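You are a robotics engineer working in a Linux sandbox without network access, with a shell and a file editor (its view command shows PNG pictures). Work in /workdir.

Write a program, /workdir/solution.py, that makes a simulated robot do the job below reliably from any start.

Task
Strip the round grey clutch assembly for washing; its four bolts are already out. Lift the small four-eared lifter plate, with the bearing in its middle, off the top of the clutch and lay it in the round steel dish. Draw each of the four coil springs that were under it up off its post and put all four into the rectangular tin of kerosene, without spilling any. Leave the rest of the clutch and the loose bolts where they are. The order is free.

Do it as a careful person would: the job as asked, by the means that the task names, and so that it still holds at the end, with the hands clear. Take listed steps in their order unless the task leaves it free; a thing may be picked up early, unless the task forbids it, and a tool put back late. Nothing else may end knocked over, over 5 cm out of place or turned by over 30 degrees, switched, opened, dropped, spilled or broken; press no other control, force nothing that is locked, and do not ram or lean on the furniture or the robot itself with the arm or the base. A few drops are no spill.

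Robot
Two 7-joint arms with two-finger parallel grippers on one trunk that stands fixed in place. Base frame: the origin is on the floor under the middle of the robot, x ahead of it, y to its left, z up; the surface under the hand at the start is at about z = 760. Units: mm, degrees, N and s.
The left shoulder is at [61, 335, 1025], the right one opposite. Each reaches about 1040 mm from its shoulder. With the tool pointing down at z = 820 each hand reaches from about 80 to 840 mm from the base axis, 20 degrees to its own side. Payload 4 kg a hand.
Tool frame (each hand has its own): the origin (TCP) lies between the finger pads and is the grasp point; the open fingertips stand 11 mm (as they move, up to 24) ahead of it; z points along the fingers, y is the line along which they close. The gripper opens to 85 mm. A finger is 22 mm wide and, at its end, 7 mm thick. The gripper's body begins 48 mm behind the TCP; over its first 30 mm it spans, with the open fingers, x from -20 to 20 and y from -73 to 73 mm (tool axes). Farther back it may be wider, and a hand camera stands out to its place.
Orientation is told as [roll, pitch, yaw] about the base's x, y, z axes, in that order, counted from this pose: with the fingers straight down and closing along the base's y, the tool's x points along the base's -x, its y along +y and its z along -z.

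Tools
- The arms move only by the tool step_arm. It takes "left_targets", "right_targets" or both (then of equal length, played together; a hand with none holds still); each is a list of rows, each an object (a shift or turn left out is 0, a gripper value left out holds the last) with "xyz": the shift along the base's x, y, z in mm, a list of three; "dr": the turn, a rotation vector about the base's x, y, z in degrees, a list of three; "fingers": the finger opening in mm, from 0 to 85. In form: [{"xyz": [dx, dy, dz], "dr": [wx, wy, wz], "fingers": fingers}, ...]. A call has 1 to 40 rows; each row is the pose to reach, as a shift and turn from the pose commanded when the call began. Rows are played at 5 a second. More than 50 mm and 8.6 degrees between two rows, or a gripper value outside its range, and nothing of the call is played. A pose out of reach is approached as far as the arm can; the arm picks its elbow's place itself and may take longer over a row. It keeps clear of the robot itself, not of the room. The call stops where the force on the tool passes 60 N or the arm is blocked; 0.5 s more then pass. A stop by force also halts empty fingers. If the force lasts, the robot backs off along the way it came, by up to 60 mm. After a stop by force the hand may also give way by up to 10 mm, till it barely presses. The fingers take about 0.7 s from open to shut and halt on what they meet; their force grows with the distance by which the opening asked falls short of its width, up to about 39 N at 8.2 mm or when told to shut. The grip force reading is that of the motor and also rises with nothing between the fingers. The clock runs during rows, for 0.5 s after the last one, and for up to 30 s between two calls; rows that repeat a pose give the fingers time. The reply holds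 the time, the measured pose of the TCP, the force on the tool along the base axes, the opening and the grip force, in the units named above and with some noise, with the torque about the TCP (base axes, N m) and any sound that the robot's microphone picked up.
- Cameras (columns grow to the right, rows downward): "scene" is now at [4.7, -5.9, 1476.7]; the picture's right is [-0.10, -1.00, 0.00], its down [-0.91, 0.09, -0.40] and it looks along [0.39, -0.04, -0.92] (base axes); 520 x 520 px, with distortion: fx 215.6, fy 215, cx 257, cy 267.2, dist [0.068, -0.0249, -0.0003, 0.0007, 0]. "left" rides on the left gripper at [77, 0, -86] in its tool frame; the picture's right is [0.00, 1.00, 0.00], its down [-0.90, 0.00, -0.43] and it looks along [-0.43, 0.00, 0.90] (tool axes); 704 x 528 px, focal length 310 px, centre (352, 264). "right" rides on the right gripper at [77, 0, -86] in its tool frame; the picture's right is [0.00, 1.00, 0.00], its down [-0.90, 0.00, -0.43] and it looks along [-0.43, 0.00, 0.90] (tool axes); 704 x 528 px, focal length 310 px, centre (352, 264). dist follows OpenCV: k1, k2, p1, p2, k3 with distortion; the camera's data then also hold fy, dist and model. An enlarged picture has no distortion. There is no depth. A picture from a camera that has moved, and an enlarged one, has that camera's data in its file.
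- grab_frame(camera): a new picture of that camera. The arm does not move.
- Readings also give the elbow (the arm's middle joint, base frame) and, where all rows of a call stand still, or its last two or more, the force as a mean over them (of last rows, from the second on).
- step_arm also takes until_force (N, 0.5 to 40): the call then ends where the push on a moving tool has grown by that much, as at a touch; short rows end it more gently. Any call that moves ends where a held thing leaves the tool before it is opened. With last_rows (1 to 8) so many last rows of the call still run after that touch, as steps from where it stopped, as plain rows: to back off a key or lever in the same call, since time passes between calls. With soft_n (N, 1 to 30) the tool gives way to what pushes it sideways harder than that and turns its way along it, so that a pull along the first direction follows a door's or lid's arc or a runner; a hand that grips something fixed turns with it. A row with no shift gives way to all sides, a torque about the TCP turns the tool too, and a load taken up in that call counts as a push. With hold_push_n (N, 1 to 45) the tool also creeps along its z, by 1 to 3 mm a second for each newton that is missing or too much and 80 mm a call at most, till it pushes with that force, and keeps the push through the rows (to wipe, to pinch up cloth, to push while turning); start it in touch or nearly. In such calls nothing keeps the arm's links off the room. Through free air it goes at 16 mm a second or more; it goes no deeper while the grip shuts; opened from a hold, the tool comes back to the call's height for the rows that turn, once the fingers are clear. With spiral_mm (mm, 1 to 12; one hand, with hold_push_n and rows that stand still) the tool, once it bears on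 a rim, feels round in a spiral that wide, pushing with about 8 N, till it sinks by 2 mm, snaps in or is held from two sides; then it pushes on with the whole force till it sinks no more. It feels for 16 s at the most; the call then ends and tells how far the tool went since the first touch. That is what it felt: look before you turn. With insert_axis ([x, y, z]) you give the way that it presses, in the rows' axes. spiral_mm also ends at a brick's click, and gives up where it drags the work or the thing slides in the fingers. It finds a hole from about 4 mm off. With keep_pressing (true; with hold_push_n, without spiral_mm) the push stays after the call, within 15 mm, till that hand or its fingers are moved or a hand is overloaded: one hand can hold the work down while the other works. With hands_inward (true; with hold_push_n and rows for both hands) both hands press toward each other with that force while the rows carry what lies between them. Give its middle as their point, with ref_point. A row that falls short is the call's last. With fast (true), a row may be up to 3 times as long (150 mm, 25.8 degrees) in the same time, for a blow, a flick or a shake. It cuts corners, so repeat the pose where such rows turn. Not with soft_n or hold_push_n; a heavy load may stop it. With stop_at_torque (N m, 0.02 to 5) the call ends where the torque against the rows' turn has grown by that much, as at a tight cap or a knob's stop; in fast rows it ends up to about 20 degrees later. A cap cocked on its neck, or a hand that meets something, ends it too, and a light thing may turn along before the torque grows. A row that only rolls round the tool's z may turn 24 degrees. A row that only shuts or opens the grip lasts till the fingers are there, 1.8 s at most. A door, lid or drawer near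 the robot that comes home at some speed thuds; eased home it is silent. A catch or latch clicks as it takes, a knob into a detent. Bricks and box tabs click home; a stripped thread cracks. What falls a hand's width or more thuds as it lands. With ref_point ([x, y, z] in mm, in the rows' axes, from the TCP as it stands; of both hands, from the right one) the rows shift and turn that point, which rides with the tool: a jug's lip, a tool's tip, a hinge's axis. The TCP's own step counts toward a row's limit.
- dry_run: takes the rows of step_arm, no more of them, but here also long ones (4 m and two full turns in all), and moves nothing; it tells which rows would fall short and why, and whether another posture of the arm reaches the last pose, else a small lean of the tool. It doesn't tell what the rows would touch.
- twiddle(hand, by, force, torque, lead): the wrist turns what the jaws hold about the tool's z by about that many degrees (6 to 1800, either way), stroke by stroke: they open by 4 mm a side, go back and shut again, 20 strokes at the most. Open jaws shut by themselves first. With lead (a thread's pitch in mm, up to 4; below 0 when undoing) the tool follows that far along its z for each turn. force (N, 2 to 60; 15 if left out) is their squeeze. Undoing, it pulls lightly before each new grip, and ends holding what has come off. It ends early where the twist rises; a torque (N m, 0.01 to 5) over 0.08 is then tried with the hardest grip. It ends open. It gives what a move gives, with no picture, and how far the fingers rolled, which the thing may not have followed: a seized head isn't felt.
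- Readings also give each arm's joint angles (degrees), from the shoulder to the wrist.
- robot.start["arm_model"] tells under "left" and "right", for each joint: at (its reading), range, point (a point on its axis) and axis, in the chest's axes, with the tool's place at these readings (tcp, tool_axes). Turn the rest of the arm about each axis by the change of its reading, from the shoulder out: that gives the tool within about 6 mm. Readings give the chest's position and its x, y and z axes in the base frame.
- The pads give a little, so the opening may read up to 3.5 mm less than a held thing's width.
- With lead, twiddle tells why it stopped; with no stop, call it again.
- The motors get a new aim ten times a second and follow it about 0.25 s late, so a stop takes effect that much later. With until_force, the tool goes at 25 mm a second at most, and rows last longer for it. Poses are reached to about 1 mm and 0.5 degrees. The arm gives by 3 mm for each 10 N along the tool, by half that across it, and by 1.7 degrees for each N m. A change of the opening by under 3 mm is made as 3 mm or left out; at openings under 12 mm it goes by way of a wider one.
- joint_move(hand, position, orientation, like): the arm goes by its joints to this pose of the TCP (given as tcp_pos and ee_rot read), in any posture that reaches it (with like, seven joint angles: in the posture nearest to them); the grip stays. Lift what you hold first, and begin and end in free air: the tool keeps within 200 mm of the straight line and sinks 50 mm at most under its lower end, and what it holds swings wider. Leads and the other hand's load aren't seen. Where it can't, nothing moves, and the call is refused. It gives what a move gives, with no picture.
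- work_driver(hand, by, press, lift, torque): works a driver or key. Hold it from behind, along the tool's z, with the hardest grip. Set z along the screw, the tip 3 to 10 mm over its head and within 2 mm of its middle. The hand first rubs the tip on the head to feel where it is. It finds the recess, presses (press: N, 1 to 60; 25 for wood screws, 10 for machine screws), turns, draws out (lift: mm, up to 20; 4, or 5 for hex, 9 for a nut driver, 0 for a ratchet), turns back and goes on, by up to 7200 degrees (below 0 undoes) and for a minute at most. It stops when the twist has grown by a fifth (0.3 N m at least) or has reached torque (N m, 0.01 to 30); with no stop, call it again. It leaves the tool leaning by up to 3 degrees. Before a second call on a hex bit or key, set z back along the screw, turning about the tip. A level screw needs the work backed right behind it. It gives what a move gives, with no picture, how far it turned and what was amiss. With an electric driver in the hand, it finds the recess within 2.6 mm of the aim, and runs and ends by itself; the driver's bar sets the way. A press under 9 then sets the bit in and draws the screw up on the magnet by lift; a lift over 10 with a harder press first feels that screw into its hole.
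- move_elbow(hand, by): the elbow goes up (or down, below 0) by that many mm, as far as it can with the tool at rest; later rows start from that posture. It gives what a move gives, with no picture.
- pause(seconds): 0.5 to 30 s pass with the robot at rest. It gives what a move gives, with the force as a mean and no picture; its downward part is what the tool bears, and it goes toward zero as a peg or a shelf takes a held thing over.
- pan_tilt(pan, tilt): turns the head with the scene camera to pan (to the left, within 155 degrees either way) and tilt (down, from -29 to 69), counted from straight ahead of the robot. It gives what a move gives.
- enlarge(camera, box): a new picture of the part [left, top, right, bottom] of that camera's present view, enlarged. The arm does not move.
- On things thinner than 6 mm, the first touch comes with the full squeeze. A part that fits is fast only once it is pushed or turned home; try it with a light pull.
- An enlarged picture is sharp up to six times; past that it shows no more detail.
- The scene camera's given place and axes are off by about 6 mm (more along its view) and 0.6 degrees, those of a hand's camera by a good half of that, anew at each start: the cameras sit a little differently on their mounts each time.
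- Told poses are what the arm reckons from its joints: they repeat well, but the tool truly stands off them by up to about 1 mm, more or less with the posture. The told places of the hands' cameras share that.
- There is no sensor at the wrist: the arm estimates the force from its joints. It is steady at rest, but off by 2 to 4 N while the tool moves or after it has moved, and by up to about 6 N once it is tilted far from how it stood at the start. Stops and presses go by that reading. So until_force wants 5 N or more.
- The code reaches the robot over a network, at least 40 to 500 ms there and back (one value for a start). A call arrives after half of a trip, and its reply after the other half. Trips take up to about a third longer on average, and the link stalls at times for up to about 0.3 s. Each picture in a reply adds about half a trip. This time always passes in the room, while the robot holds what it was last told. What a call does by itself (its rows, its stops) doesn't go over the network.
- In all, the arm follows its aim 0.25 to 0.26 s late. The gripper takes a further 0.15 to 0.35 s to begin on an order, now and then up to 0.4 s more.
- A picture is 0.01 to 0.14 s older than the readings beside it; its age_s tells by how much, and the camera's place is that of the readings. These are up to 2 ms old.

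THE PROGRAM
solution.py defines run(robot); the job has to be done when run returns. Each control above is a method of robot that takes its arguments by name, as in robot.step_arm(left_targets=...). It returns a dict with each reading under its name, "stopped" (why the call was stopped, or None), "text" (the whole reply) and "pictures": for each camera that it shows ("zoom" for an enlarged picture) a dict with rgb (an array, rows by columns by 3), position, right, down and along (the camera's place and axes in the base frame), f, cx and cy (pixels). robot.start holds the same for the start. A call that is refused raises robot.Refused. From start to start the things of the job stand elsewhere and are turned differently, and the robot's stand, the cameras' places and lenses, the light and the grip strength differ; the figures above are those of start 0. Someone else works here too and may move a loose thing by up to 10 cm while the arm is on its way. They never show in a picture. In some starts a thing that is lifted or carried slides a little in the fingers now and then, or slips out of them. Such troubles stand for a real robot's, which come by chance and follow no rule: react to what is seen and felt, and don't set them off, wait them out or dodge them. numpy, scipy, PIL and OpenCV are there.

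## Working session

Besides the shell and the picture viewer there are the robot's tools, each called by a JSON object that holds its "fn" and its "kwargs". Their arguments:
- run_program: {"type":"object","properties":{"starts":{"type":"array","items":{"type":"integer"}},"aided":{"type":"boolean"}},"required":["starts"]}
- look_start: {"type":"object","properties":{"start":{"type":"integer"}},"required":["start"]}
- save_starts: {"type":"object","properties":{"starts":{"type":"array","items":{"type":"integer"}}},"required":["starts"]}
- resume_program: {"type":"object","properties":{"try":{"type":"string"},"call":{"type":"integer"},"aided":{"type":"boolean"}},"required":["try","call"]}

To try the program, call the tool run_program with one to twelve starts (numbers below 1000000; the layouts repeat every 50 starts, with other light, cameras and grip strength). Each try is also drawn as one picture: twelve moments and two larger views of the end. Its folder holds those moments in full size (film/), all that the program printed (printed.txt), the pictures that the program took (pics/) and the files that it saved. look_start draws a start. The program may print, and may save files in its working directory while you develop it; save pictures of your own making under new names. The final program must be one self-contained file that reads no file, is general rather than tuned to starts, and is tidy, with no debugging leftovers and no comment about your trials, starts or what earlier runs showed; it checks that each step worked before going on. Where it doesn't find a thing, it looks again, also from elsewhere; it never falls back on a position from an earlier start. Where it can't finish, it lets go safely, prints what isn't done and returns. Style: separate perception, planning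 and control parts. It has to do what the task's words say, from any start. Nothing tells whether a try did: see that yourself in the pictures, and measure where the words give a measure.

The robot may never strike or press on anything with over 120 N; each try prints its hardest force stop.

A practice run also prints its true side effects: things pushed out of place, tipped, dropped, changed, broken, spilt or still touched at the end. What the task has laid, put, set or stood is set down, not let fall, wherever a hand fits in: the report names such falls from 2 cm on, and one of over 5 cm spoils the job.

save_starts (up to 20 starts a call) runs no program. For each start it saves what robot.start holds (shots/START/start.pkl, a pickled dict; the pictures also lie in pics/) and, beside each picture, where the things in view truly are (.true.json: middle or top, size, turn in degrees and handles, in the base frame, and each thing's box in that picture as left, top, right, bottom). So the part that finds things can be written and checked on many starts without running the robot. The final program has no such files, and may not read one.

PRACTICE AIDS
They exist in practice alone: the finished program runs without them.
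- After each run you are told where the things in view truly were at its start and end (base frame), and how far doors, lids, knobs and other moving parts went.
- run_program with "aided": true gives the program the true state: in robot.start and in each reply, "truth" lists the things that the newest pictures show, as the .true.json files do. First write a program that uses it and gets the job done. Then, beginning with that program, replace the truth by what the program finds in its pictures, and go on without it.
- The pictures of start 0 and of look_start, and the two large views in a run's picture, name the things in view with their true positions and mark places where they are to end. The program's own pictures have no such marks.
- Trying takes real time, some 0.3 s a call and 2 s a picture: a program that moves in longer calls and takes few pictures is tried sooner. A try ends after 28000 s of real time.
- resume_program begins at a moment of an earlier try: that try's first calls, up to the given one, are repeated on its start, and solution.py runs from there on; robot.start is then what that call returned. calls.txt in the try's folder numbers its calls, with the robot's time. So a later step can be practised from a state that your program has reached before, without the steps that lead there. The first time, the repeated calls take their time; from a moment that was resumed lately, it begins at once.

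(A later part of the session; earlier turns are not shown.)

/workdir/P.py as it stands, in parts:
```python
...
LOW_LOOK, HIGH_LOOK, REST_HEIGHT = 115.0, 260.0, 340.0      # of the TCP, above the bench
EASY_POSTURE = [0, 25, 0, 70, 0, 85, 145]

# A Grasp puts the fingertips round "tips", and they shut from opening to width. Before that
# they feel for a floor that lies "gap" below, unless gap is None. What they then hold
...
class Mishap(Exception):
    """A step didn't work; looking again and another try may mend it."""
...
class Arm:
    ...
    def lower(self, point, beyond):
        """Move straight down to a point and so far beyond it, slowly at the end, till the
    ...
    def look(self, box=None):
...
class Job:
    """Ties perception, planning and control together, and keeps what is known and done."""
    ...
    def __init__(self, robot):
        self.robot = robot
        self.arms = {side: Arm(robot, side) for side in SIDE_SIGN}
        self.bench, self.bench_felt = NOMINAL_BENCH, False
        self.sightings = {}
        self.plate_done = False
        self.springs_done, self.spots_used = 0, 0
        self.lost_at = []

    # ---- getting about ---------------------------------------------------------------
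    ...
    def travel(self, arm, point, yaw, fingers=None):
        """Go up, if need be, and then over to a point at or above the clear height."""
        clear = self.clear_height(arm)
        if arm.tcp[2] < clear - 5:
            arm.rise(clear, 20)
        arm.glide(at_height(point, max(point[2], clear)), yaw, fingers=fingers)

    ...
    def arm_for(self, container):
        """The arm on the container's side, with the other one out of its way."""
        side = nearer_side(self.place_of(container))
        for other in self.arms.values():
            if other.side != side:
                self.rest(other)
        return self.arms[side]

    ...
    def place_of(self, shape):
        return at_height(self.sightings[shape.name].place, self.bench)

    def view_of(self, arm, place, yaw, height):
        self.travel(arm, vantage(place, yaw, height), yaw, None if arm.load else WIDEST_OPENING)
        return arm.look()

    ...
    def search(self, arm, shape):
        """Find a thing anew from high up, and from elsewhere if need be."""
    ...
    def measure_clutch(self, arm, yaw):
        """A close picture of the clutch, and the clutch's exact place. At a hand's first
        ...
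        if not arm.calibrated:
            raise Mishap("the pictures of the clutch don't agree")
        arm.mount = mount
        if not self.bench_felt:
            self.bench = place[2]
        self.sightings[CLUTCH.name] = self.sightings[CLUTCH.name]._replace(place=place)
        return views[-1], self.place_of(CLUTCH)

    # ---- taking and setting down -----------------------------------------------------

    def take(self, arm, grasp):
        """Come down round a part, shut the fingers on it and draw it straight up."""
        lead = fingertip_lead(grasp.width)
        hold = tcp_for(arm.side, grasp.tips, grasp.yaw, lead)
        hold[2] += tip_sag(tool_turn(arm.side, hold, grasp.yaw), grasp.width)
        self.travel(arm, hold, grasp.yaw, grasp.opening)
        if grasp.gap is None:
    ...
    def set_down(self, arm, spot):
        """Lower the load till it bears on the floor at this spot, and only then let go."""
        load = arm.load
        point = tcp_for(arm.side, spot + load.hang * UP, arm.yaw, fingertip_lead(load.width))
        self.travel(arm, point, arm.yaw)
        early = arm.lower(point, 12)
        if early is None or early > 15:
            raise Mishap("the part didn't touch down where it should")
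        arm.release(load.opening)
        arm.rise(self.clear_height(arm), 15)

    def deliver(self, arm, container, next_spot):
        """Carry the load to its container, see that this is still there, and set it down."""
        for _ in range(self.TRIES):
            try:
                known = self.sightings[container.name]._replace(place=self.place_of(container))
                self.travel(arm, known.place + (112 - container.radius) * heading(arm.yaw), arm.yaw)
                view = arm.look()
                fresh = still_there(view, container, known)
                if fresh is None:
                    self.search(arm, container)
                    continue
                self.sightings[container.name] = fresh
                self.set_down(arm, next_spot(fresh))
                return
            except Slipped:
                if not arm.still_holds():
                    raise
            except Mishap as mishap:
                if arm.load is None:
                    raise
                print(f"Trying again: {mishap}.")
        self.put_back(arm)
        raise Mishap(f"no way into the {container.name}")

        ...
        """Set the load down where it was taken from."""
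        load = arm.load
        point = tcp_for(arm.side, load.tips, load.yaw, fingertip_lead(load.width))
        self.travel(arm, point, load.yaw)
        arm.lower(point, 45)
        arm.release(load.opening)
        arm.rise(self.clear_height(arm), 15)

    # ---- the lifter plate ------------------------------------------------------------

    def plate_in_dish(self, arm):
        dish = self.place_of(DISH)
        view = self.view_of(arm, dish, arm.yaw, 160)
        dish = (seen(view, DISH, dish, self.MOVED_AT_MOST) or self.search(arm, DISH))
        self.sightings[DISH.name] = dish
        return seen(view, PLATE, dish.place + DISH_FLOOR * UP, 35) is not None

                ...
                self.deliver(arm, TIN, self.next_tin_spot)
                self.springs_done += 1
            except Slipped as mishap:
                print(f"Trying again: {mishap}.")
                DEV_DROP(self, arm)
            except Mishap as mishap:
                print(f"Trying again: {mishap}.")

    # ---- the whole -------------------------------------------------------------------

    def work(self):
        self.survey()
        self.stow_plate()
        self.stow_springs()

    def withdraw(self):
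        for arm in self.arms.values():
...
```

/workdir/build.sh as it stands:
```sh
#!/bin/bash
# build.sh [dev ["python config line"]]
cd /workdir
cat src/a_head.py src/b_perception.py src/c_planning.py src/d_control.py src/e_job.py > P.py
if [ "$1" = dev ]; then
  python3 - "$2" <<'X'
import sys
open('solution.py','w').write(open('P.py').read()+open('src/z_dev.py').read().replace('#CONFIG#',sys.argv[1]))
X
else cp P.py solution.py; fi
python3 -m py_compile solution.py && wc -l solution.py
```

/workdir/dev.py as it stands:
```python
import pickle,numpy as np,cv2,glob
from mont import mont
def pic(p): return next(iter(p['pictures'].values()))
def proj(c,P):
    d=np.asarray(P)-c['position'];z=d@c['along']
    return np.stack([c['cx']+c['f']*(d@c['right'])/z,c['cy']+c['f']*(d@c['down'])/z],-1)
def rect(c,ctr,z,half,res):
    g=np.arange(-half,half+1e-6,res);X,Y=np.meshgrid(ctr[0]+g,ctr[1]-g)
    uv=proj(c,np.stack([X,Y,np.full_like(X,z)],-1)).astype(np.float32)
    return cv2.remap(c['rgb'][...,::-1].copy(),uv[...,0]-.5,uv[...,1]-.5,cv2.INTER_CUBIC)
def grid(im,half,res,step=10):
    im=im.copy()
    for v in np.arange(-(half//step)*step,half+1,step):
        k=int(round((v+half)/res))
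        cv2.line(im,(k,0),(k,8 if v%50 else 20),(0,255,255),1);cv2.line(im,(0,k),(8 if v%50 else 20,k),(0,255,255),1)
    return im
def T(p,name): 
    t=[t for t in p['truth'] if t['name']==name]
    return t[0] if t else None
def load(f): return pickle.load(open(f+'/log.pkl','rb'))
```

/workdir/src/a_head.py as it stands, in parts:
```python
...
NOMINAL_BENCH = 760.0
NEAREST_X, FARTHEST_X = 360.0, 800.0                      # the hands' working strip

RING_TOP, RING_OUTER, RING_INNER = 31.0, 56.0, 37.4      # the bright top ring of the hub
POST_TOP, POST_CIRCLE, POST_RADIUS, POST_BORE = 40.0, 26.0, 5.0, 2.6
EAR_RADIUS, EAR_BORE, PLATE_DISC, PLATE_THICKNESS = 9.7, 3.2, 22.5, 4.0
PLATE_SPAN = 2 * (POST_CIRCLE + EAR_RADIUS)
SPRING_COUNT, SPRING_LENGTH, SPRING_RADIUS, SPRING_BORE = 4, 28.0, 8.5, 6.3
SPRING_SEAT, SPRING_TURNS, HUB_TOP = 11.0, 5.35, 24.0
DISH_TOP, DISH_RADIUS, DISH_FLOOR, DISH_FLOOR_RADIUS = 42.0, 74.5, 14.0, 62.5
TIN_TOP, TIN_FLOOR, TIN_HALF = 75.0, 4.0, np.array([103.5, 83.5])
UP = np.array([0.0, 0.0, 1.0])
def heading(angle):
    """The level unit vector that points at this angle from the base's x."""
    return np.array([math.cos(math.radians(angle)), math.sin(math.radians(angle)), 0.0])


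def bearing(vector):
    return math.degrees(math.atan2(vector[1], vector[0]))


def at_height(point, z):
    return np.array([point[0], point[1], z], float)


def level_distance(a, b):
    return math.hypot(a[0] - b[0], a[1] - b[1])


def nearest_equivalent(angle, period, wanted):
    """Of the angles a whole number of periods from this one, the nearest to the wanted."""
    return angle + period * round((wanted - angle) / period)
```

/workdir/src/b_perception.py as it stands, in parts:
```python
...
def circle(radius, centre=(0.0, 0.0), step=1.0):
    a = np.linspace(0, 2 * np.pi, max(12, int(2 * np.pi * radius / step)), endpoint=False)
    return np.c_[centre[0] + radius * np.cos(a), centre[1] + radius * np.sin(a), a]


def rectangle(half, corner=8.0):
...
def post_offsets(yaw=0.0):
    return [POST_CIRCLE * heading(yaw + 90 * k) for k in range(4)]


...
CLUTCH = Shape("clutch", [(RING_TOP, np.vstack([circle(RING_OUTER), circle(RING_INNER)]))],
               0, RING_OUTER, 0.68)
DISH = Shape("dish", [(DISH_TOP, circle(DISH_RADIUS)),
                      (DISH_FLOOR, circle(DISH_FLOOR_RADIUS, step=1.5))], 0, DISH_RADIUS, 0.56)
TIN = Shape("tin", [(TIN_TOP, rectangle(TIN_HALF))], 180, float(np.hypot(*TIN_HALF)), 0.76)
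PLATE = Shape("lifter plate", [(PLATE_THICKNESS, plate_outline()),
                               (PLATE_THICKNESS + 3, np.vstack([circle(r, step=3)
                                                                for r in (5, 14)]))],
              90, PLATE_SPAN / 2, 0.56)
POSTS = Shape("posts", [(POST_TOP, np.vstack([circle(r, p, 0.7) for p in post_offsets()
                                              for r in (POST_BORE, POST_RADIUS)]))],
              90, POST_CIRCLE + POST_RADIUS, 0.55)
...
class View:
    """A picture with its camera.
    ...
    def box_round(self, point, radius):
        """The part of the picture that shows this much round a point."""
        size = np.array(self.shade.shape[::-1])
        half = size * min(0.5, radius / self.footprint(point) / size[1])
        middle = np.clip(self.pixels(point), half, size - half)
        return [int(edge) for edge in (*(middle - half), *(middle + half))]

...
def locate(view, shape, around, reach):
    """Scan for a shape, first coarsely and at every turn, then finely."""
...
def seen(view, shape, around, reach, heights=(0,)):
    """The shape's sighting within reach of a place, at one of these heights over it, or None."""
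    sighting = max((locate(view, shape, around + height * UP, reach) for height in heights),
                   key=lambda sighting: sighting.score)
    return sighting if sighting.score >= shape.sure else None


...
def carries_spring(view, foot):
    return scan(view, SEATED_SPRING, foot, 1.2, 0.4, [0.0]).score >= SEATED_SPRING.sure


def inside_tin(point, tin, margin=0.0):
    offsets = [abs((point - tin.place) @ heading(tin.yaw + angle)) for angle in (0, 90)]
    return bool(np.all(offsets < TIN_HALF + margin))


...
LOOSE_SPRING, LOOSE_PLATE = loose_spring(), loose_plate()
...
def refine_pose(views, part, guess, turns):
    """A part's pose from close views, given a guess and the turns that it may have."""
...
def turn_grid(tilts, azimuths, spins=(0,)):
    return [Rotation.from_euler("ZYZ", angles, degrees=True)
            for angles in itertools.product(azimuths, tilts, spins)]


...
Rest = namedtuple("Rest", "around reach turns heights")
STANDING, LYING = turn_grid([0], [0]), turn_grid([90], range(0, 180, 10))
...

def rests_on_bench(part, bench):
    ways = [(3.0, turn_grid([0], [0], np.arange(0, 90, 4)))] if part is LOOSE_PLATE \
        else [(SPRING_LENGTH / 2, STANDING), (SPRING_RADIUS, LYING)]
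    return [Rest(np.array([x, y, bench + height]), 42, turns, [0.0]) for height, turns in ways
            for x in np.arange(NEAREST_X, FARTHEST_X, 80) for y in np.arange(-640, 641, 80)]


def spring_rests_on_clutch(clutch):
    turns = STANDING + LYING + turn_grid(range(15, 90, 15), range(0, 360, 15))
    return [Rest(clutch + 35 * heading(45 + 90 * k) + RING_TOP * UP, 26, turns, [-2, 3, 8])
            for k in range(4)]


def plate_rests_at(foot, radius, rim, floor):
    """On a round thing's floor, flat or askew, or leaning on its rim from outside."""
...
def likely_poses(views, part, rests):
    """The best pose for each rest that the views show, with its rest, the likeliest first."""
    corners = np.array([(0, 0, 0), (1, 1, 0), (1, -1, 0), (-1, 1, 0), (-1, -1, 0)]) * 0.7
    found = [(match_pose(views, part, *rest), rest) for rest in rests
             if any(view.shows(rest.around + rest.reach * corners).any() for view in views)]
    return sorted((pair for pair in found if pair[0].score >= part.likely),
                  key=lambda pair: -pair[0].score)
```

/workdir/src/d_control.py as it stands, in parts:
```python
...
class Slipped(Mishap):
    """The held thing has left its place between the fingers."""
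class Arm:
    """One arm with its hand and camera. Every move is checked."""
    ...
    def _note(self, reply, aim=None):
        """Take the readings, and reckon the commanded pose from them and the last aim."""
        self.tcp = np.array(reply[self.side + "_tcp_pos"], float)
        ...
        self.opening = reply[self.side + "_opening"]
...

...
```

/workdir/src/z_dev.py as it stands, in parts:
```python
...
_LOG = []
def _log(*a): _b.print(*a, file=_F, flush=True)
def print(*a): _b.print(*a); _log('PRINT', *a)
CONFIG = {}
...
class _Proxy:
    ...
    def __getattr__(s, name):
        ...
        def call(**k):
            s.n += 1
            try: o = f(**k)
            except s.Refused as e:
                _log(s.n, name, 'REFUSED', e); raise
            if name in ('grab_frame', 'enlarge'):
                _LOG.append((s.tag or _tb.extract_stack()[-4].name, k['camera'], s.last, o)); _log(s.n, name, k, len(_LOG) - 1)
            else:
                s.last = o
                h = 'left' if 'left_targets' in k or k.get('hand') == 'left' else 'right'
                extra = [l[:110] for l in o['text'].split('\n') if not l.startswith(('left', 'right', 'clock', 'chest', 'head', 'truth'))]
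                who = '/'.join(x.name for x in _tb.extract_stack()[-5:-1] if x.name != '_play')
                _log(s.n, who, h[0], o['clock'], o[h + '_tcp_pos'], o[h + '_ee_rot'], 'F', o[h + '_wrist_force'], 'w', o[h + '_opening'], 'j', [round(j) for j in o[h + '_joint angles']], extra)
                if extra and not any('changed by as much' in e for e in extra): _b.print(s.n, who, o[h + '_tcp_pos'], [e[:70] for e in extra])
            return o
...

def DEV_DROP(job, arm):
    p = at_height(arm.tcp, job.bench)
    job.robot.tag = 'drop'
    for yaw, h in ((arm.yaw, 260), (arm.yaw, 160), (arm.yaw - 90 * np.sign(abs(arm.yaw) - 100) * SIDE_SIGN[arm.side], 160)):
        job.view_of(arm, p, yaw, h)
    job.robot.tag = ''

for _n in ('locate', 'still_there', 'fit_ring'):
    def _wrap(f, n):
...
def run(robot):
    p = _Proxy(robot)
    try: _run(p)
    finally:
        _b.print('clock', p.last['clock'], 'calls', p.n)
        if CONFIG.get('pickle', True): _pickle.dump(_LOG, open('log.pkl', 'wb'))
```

```bash
cd /workdir && python3 - <<'X'
p='src/a_head.py';s=open(p).read()
s=s.replace("NEAREST_X, FARTHEST_X = 360.0, 800.0                      # the hands' working strip\n","")
open(p,'w').write(s)
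p='src/b_perception.py';s=open(p).read()
i=s.index('def rests_on_bench');j=s.index('def spring_rests_on_clutch')
s=s[:i]+'''def rests_on_bench(part, clutch):
    """Flat on the bench, anywhere along the ways from the clutch to the dish and the tin."""
    ways = [(3.0, turn_grid([0], [0], np.arange(0, 90, 4)))] if part is LOOSE_PLATE \\
        else [(SPRING_LENGTH / 2, STANDING), (SPRING_RADIUS, LYING)]
    return [Rest(clutch + (x, y, height), 42, turns, [0.0]) for height, turns in ways
            for x in range(-240, 81, 80) for y in range(-560, 561, 80)]


'''+s[j:]
open(p,'w').write(s)
X
cat > src/c_planning.py <<'X'


# ======================================================================================
# Planning
# ======================================================================================

SIDE_SIGN = {"left": 1, "right": -1}
WRIST_BEHIND, WRIST_REACH = 309.5, 724.0
CAMERA_BEHIND, CAMERA_ABOVE = 77.0, 86.0
FINGER_WIDTH, FINGER_THICKNESS, WIDEST_OPENING = 22.0, 7.0, 85.0
LOW_LOOK, HIGH_LOOK, REST_HEIGHT = 115.0, 260.0, 340.0      # of the TCP, above the bench
EASY_POSTURE = [0, 25, 0, 70, 0, 85, 145]

# The hand's outline in steps: height over the fingertips, half its width, how far it stands
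# out beyond the finger's face, and how far at least beyond the tool's axis.
HAND_OUTLINE = ((0, 11, 7, 0), (18, 12, 14, 0), (36, 20, 32, 0), (60, 20, 32, 58))

# A Hold is a way to pinch a part that is so wide there: with the fingertips at "tips", or
# better up to "spare" deeper. The awkwardness ranks the holds on one part.
Hold = namedtuple("Hold", "tips yaw width spare awkwardness")

# A Grasp puts the fingertips round "tips", and they shut from opening to width. Before that
# they feel for a floor that lies "gap" below, unless gap is None. What they then hold
# reaches "hang" below the tips and "radius" about its middle.
Grasp = namedtuple("Grasp", "tips yaw opening width gap hang radius")


def shoulder(side):
    return np.array([60.0, 330.0 * SIDE_SIGN[side], 1025.0])


def rest_point(side, bench):
    return np.array([540.0, 290.0 * SIDE_SIGN[side], bench + REST_HEIGHT])


def nearer_side(place):
    return "left" if place[1] > 0 else "right"


def fingertip_lead(opening):
    """How far the fingertips stand ahead of the TCP: they swing on links."""
    link = 57.15
    return 24.3 - link + math.sqrt(link ** 2 - (opening / 2 - 5) ** 2)


def tool_turn(side, point, yaw):
    """The hand's turn from pointing straight down: by yaw, and leaning outward only as
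    far as the reach needs at this point and a little above it."""
    outward = np.asarray(point) + 45 * UP - shoulder(side)
    hinge = np.cross(heading(bearing(outward)), UP)
    for lean in np.arange(0, 45, 0.5):
        turn = Rotation.from_rotvec(lean * hinge, degrees=True) \
            * Rotation.from_euler("z", yaw, degrees=True)
        if np.linalg.norm(outward + turn.apply(WRIST_BEHIND * UP)) < WRIST_REACH:
            break
    return turn


def tcp_for(side, point, yaw, ahead):
    """The TCP's place that brings a point so far ahead of it to the given point."""
    return point + tool_turn(side, point + ahead * UP, yaw).apply(ahead * UP)


def tip_sag(turn, opening):
    """How far a leaning hand's lowest fingertip corner lies under the middle of the tips."""
    across, closing = np.abs(turn.apply(np.eye(3)[:2])[:, 2])
    return across * FINGER_WIDTH / 2 + closing * (opening / 2 + FINGER_THICKNESS)


# ---- where to look from ----------------------------------------------------------------

def vantage(place, yaw, height):
    """The TCP's place, so high above a thing's foot, that shows it clear of the fingers."""
    return place + height * UP + (CAMERA_BEHIND - 0.2 * (height + CAMERA_ABOVE)) * heading(yaw)


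def search_vantages(side, place, yaw):
    """Places, yaws and heights to look for a thing from, the handiest first."""
    sign = SIDE_SIGN[side]
    return [(place, sign * max(sign * yaw, 45), HIGH_LOOK), (place, 100 * sign, REST_HEIGHT),
            (place + (-60, 150, 0), 30 * sign, REST_HEIGHT),
            (place + (-60, -150, 0), 30 * sign, REST_HEIGHT)]


def stray_vantages(side, near):
    """Places and yaws to look over the bench from, round the spot where a part was lost."""
    return [(near + (x, y, 0), yaw * SIDE_SIGN[side]) for x, y, yaw in
            ((0, 0, 140), (0, 0, 50), (-60, 150, 140), (-60, -150, 140), (-130, 0, 50))]


def close_vantages(side, place):
    """Places of the TCP, and their yaw, that show a spot on the bench from four sides."""
    yaw = 140.0 * SIDE_SIGN[side]
    return [(place + (CAMERA_BEHIND + along) * heading(yaw) + across * heading(yaw + 90)
             + LOW_LOOK * UP, yaw) for along, across in ((-65, 55), (-65, -55), (35, -55), (35, 55))]


# ---- what is in the fingers' way, as points on top of it -------------------------------

def outlines(place, top, *radii):
    rings = np.vstack([circle(radius, place, 2.0) for radius in radii])
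    return np.c_[rings[:, :2], np.full(len(rings), place[2] + top)]


def clutch_obstacles(clutch, bare_feet, seated_feet):
    return np.vstack([outlines(clutch, RING_TOP, *np.linspace(RING_INNER, RING_OUTER, 3)),
                      outlines(clutch, HUB_TOP, 10, 20, 30)]
                     + [outlines(foot, POST_TOP, POST_RADIUS) for foot in bare_feet]
                     + [outlines(foot, POST_TOP, SPRING_RADIUS) for foot in seated_feet])


def container_obstacles(tin, dish):
    walls = Rotation.from_euler("z", tin.yaw, degrees=True).apply(
        rectangle(TIN_HALF, corner=0) * (1, 1, 0))
    return np.vstack([walls + tin.place + TIN_TOP * UP, outlines(dish.place, DISH_TOP, DISH_RADIUS)])


def lowest_tips(obstacles, hold, opening, margin):
    """How low the fingertips may go at a hold, and shut, with this margin to the sides."""
    offsets = obstacles - hold.tips
    across, along = np.abs(offsets @ heading(hold.yaw)), np.abs(offsets @ heading(hold.yaw + 90))
    lowest = -math.inf
    for height, half_width, beyond, least in HAND_OUTLINE:
        under = (across < half_width + margin) & (along > hold.width / 2 - 1) \
            & (along < max(opening / 2 + beyond, least) + margin)
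        lowest = max(lowest, obstacles[under, 2].max(initial=-math.inf) - height)
    return lowest


# ---- grasps ----------------------------------------------------------------------------

def plate_yaw(side):
    return 50.0 * SIDE_SIGN[side]


def spring_yaw(side, place):
    """The fingers close across the line of reach, so that a lean can't cock the spring."""
    return nearest_equivalent(bearing(place - shoulder(side)), 180, 150 * SIDE_SIGN[side])


def handy_yaw(side, yaw):
    """Of the two yaws that close the fingers along one line, the one in the wrist's range."""
    return nearest_equivalent(yaw, 180, 110 * SIDE_SIGN[side])


def failures_like(grasp, failed):
    return sum(level_distance(grasp.tips, other.tips) < 4 and abs(grasp.yaw - other.yaw) < 10
               for other in failed)


def seated_plate_grasp(side, plate, clutch, failed):
    """Across the tips of two opposite ears, with the fingertips over the hub's ring."""
    gap = plate.place[2] - 2.5 - clutch[2] - RING_TOP
    first = nearest_equivalent(plate.yaw, 90, plate_yaw(side))
    grasps = [Grasp(plate.place - 2.5 * UP, yaw, WIDEST_OPENING, PLATE_SPAN, gap, 0.0,
                    PLATE_SPAN / 2) for yaw in (first, first + 90 * SIDE_SIGN[side])]
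    return min(grasps, key=lambda grasp: failures_like(grasp, failed))


def seated_spring_grasp(side, feet, strays, failed):
    """By the coils that stand above the hub's ring, for the first of these springs that
    is clear of the strays' points and hasn't failed."""
    gap, options = 0.8, []
    for twist, foot in itertools.product((0, -25, 25), feet):
        grasp = Grasp(foot + (RING_TOP + gap) * UP, spring_yaw(side, foot) + twist, 30.0,
                      2 * SPRING_RADIUS, gap, RING_TOP + gap - SPRING_SEAT, SPRING_LENGTH / 2)
        blocked = lowest_tips(strays, grasp, grasp.opening, 2.0) > grasp.tips[2] - gap
        options.append((failures_like(grasp, failed) + 1.5 * blocked, grasp))
    return min(options, key=lambda option: option[0])[1]


def spring_holds(pose):
    """Across the upper coils from any side if it stands; else across its axis, or end to end."""
    axis = pose.turn.apply(UP)
    axis = axis if axis[2] > 0 else -axis
    tips = pose.centre + 9.5 * axis[2] * axis - 1.5 * UP
    yaws = range(0, 180, 15) if axis[2] > 0.95 else [bearing(axis)]
    shifts = range(-6, 7, 3) if axis[2] > 0.95 else range(-12, 13, 3)
    holds = [Hold(tips + shift * heading(yaw), yaw, 2 * SPRING_RADIUS, 5.0, abs(shift) / 5)
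             for yaw in yaws for shift in shifts]
    if axis[2] < 0.25:
        holds += [Hold(tips + shift * heading(yaws[0] + 90), yaws[0] + 90, SPRING_LENGTH, 5.0,
                       2 + abs(shift) / 5) for shift in range(-6, 7, 3)]
    return holds


def plate_holds(pose):
    """Across opposite ears if it lies flat; else along the line that it is tilted about."""
    normal = pose.turn.apply(UP)
    outline = pose.turn.apply(LOOSE_PLATE.points * (1, 1, 0))
    ear = bearing(pose.turn.apply(heading(0)))
    holds = []
    for yaw in (ear + np.arange(0, 180, 45) if normal[2] > 0.99 else [bearing(normal)]):
        width = np.ptp(outline @ heading(yaw + 90))
        holds += [Hold(pose.centre + shift * heading(yaw) - 1.0 * UP, yaw, width, 3.5,
                       (PLATE_SPAN - width) / 10 + abs(shift) / 5) for shift in range(-6, 7, 3)]
    return holds


def body_points(part, pose):
    return pose.centre + pose.turn.apply(part.points)


def stray_grasp(side, part, pose, obstacles, bench, failed):
    """The best grasp on a fallen part that keeps the hand off the obstacles, or None."""
    holds = plate_holds(pose) if part is LOOSE_PLATE else spring_holds(pose)
    bottom = max(bench, body_points(part, pose)[:, 2].min() - 1.5)
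    radius = np.linalg.norm(part.points, axis=1).max()
    options = []
    for hold, margin in itertools.product(holds, (5.0, 3.0, 1.5, 0.0)):
        opening = min(hold.width + 10 + margin, WIDEST_OPENING)
        lowest = lowest_tips(obstacles, hold, opening, margin) + 0.7
        height = max(hold.tips[2] - hold.spare, lowest, bench + 0.7)
        if lowest <= hold.tips[2]:
            grasp = Grasp(at_height(hold.tips, height), handy_yaw(side, hold.yaw), opening,
                          hold.width, 0.7 if height < bench + 1 else None,
                          max(0.0, height - bottom), radius)
            shallow = (height - hold.tips[2]) / hold.spare + 1
            options.append((hold.awkwardness + shallow + 6 / (margin + 1)
                            + 3 * failures_like(grasp, failed), grasp))
    return min(options, key=lambda option: option[0])[1] if options else None


def tin_spot(tin, number):
    """Places on the tin's floor, far enough from each other and the walls for the fingers."""
    along, across = ((23, 20), (23, -20), (-23, 20), (-23, -20), (58, 0), (-58, 0))[number % 6]
    return tin.place + along * heading(tin.yaw) + across * heading(tin.yaw + 90) + TIN_FLOOR * UP
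X
python3 - <<'X'
p='/workdir/src/e_job.py';s=open(p).read()
s=s.replace('''        self.lost_at = []
''','''        self.slips, self.failed_grasps = [], []
''')
s=s.replace('''    def view_of(self, arm, place, yaw, height):''','''    def sighting_of(self, shape):
        return self.sightings[shape.name]._replace(place=self.place_of(shape))

    def view_of(self, arm, place, yaw, height):''')
s=s.replace("known = self.sightings[container.name]._replace(place=self.place_of(container))","known = self.sighting_of(container)")
s=s.replace("early = arm.lower(point, 12)","early = arm.lower(point, 12 + load.hang / 2)")
i=s.index('    # ---- taking and setting down')
s=s[:i]+'''    def close_views(self, arm, point, radius, masks=()):
        """Enlarged pictures, from four sides, of what lies within this radius of a point."""
        views = []
        for tcp, yaw in close_vantages(arm.side, at_height(point, self.bench)):
            self.travel(arm, tcp, yaw, WIDEST_OPENING)
            views.append(arm.look(arm.look().box_round(point, radius), masks))
        return views

    def stray_at(self, arm, part, point, radius, rests, masks=()):
        """The pose of a fallen part that rests in one of these ways near a point, or None."""
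        views = self.close_views(arm, point, radius, masks)
        poses = [refine_pose(views, part, guess.centre, rest.turns)
                 for guess, rest in likely_poses(views, part, rests)[:2]]
        return max((pose for pose in poses if pose.score >= part.sure),
                   key=lambda pose: pose.score, default=None)

    def stray_on_bench(self, arm, part):
        """Look over the bench round where parts were lost, and closely at what is likely."""
        clutch, tin = self.place_of(CLUTCH), self.sighting_of(TIN)
        taken = [(clutch, RING_OUTER + 3), (self.place_of(DISH), DISH_RADIUS - 10)]
        for slip in self.slips[::-1] or [clutch]:
            for place, yaw in stray_vantages(arm.side, at_height(slip, self.bench)):
                self.travel(arm, vantage(place, yaw, HIGH_LOOK), yaw, WIDEST_OPENING)
                hints = [hint for box in BENCH_BOXES for hint in
                         likely_poses([arm.look(box)], part, rests_on_bench(part, clutch))]
                for guess, rest in sorted(hints, key=lambda hint: -hint[0].score):
                    if inside_tin(guess.centre, tin) or any(
                            level_distance(guess.centre, spot) < radius for spot, radius in taken):
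                        continue
                    taken.append((guess.centre, 12))
                    pose = self.stray_at(arm, part, guess.centre, 55,
                                         [rest._replace(around=guess.centre, reach=14)])
                    if pose:
                        return pose
        return None

'''+s[i:]
i=s.index('    # ---- the lifter plate');j=s.index('    # ---- the whole')
s=s[:i]+'''    def transfer(self, arm, grasp, container, next_spot):
        """Take a part and set it down in its container, noting a failed grasp or a slip."""
        try:
            self.take(arm, grasp)
            self.deliver(arm, container, next_spot)
        except Slipped:
            self.slips.append(arm.tcp)
            raise
        except Mishap:
            self.failed_grasps.append(grasp)
            raise

    def grasp_on_stray(self, arm, part, pose, bare_feet, seated_feet):
        obstacles = np.vstack([clutch_obstacles(self.place_of(CLUTCH), bare_feet, seated_feet),
                               container_obstacles(self.sighting_of(TIN), self.sighting_of(DISH))])
        return stray_grasp(arm.side, part, pose, obstacles, self.bench, self.failed_grasps)

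    # ---- the lifter plate ------------------------------------------------------------

    def plate_in_dish(self, arm):
        dish = self.place_of(DISH)
        view = self.view_of(arm, dish, arm.yaw, 160)
        dish = seen(view, DISH, dish, self.MOVED_AT_MOST) or self.search(arm, DISH)
        self.sightings[DISH.name] = dish
        return seen(view, PLATE, dish.place + DISH_FLOOR * UP, 35) is not None

    def fallen_plate(self, arm):
        """The pose of the plate, wherever it has fallen: the nearest place to the slip first."""
        clutch, dish = self.place_of(CLUTCH), self.place_of(DISH)
        sites = [(clutch, RING_OUTER, RING_TOP, POST_TOP), (dish, DISH_RADIUS, DISH_TOP, DISH_FLOOR + 5)]
        pose = self.stray_on_bench(arm, LOOSE_PLATE)
        for foot, radius, rim, floor in sites:
            pose = pose or self.stray_at(arm, LOOSE_PLATE, foot + rim * UP, radius + 60,
                                         plate_rests_at(foot, radius, rim, floor))
        if pose is None:
            raise Mishap("the lifter plate is not to be seen")
        return pose

    def plan_plate(self, arm):
        """A grasp on the plate, or None if it is in the dish."""
        view, clutch = self.measure_clutch(arm, plate_yaw(arm.side))
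        plate = seen(view, PLATE, clutch + POST_TOP * UP, 8)
        if plate:
            return seated_plate_grasp(arm.side, plate, clutch, self.failed_grasps)
        posts = seen(view, POSTS, clutch, 3)
        feet = [clutch + offset for offset in post_offsets(posts.yaw)] if posts else []
        pose = self.fallen_plate(arm)
        if level_distance(pose.centre, self.place_of(DISH)) < DISH_RADIUS - PLATE_DISC:
            return None
        grasp = self.grasp_on_stray(arm, LOOSE_PLATE, pose, [], feet)
        if grasp is None:
            raise Mishap("there is no room for the fingers round the lifter plate")
        return grasp

    def stow_plate(self):
        arm = self.arm_for(DISH)
        for _ in range(self.TRIES):
            try:
                self.search(arm, DISH)
                grasp = self.plan_plate(arm)
                if grasp:
                    self.transfer(arm, grasp, DISH, lambda dish: dish.place + DISH_FLOOR * UP)
                self.plate_done = grasp is None or self.plate_in_dish(arm)
                if self.plate_done:
                    return
            except Mishap as mishap:
                print(f"Trying again: {mishap}.")

    # ---- the springs -----------------------------------------------------------------

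    def next_tin_spot(self, tin):
        self.spots_used += 1
        return tin_spot(tin, self.spots_used - 1)

    def plan_spring(self, arm):
        """A grasp on the next spring, or None if none is left outside the tin. One that has
        fallen on the clutch comes first, as it may be in the way; one on the bench last."""
        view, clutch = self.measure_clutch(arm, spring_yaw(arm.side, self.place_of(CLUTCH)))
        posts = seen(view, POSTS, clutch, 3)
        if posts is None or seen(view, PLATE, clutch + POST_TOP * UP, 20):
            raise Mishap("the posts aren't seen uncovered")
        feet = sorted((clutch + offset for offset in post_offsets(posts.yaw)),
                      key=lambda foot: level_distance(foot, self.place_of(TIN)))
        seated = [foot for foot in feet if carries_spring(view, foot)]
        stray = None
        if len(seated) + self.springs_done < SPRING_COUNT:
            masks = [(foot + height * UP, 10) for foot in seated for height in (RING_TOP, POST_TOP - 2)]
            stray = self.stray_at(arm, LOOSE_SPRING, clutch + RING_TOP * UP, RING_OUTER + 20,
                                  spring_rests_on_clutch(clutch), masks)
            if stray is None and not seated:
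                stray = self.stray_on_bench(arm, LOOSE_SPRING)
        grasp = stray and self.grasp_on_stray(arm, LOOSE_SPRING, stray, feet, seated)
        if grasp is None and seated:
            strays = body_points(LOOSE_SPRING, stray) if stray else np.empty((0, 3))
            grasp = seated_spring_grasp(arm.side, seated, strays, self.failed_grasps)
        if grasp is None and stray:
            raise Mishap("there is no room for the fingers round a fallen spring")
        return grasp

    def stow_springs(self):
        arm = self.arm_for(TIN)
        self.search(arm, TIN)
        for _ in range(SPRING_COUNT + 2 * self.TRIES):
            try:
                grasp = self.plan_spring(arm)
                if grasp is None:
                    return
                self.transfer(arm, grasp, TIN, self.next_tin_spot)
                self.springs_done += 1
            except Mishap as mishap:
                print(f"Trying again: {mishap}.")

'''+s[j:]
open(p,'w').write(s)
p='/workdir/src/c_planning.py';s=open(p).read()
s=s.replace("EASY_POSTURE = [0, 25, 0, 70, 0, 85, 145]\n","EASY_POSTURE = [0, 25, 0, 70, 0, 85, 145]\nBENCH_BOXES = ([20, 20, 372, 284], [332, 20, 684, 284])      # of a picture, clear of the hand\n")
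open(p,'w').write(s)
X
cat > t14.py <<'X'
# PLATE / POSTS scores on clutch with and without plate
from dev import *
from P import *
import re,collections
from multiprocessing import Pool
def one(f):
    cv2.setNumThreads(1)
    L=load(f);out=[]
    txt=open(f+'/log.txt').read().split('\n');last=None;n=0
    for i,l in enumerate(txt):
        k=re.match(r"\d+ grab_frame .* (\d+)$",l)
        if k: last=int(k.group(1))
        k=re.match(r'\s+ring \[(.*?)\] \[(.*?)\]',l)
        if k:
            c=np.array(k.group(1).split(),float);m=np.array(k.group(2).split(),float)
            v=View(pic(L[last][3]),m,85)
            out.append((n,locate(v,PLATE,c+POST_TOP*UP,20).score,locate(v,POSTS,c,3).score));n+=1
    return out
R=collections.defaultdict(list)
for o in Pool(2).imap(one,sorted(glob.glob('runs/007_*'))):
    for n,a,b in o:R[n].append((a,b))
for n in R:
    a=np.array(R[n]);print(n,'plate',a[:,0].min().round(2),a[:,0].max().round(2),'posts',a[:,1].min().round(2),a[:,1].max().round(2))
X
./build.sh && python3 t14.py
```

```text
1194 solution.py
0 plate 0.77 0.81 posts 0.55 0.72
1 plate 0.28 0.84 posts 0.69 0.82
2 plate 0.27 0.3 posts 0.79 0.83
3 plate 0.26 0.3 posts 0.78 0.86
4 plate 0.23 0.27 posts 0.8 0.86
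5 plate 0.21 0.26 posts 0.82 0.86
6 plate 0.24 0.24 posts 0.83 0.84
```

```bash
cd /workdir && python3 - <<'X'
p='src/z_dev.py';s=open(p).read()
i=s.index('def DEV_DROP');j=s.index("for _n in ('locate'")
s=s[:i]+'''_RNG = [None]; _PLAN = {}
_take0, _play0 = Job.take, Arm._play
def _take(self, arm, grasp):
    kind = 'plate' if grasp.radius > 25 else 'spring'; rng = _RNG[0]
    _PLAN.pop('at', None)
    _log('GRASP', kind, grasp)
    left = CONFIG.get(kind, 0)
    if left and rng.random() < CONFIG.get('p', .6) + (kind == 'plate'):
        CONFIG[kind] = left - 1
        lo, hi = CONFIG.get(kind + '_at', (-20, 60))
        _PLAN['at'] = rng.uniform(lo, hi)
    return _take0(self, arm, grasp)
def _play(self, points, turns, fingers=None, **options):
    who = _tb.extract_stack()[-2].name, _tb.extract_stack()[-3].name
    if self.load is not None and 'at' in _PLAN and who[1] == 'travel':
        at = _PLAN['at']; start = self.commanded; end = points[-1]; far = np.linalg.norm(end - start)
        if (at < 0) == (who[0] == 'rise'):
            del _PLAN['at']
            d = min(far, max(3, far + at) if at < 0 else at); n = max(2, math.ceil(d / (20 if at < 0 else 25)))
            rows = [{'xyz': ((end - start) / far * d * (k + 1) / n).tolist()} for k in range(n)]
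            for r in rows[-2:]: r['fingers'] = min(85, self.load.width + 10)
            self.robot.step_arm(**{self.side + '_targets': rows})
            self._note(self.robot.step_arm(**{self.side + '_targets': [{'fingers': 0}] * 3}))
            _log('INJECTED', round(at)); raise Slipped('injected at %d' % at)
    return _play0(self, points, turns, fingers, **options)
Job.take, Arm._play = _take, _play

_stray_at0 = Job.stray_at
def _stray_at(self, arm, part, point, radius, rests, masks=()):
    n = len(_LOG); t = _time.process_time()
    r = _stray_at0(self, arm, part, point, radius, rests, masks)
    _STRAYS.append(dict(first=n, part=part.name, point=point, radius=radius, masks=masks, mount=arm.mount, clutch=self.place_of(CLUTCH), dish=self.place_of(DISH), result=r and (r.centre, r.turn.as_matrix(), r.score)))
    T = [x for x in _LOG[n][3].get('truth', []) if x['name'] in ('worn clutch spring', 'clutch lifter plate') and part.name[-5:] in x['name']]
    x = min(T, key=lambda x: np.linalg.norm(x['centre'] - r.centre)) if T and r else None
    _b.print('  at', radius, r and ((r.centre - self.place_of(CLUTCH)).round().tolist(), round(math.degrees(math.acos(min(1, abs(r.turn.apply(UP)[2]))))), round(r.score, 2)), x and ((r.centre - x['centre']).round().tolist(), x['tilt']), 't%d' % (_time.process_time() - t))
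    return r
_STRAYS = []
Job.stray_at = _stray_at

'''+s[j:]
s=s.replace("    p = _Proxy(robot)\n","    p = _Proxy(robot)\n    _RNG[0] = np.random.default_rng(int(robot.start['pictures']['left']['rgb'].sum()) % 100000)\n")
s=s.replace("_pickle.dump(_LOG, open('log.pkl', 'wb'))","_pickle.dump(_LOG, open('log.pkl', 'wb')); _pickle.dump(_STRAYS, open('strays.pkl', 'wb'))")
s=s.replace("if extra and not any('changed by as much' in e for e in extra)","if extra and 'stop' in extra[0] and not any('changed by as much' in e for e in extra)")
open(p,'w').write(s)
X
./build.sh dev "CONFIG.update(spring=3, p=.8, spring_at=(-25,45))"
```

```text
1284 solution.py
```

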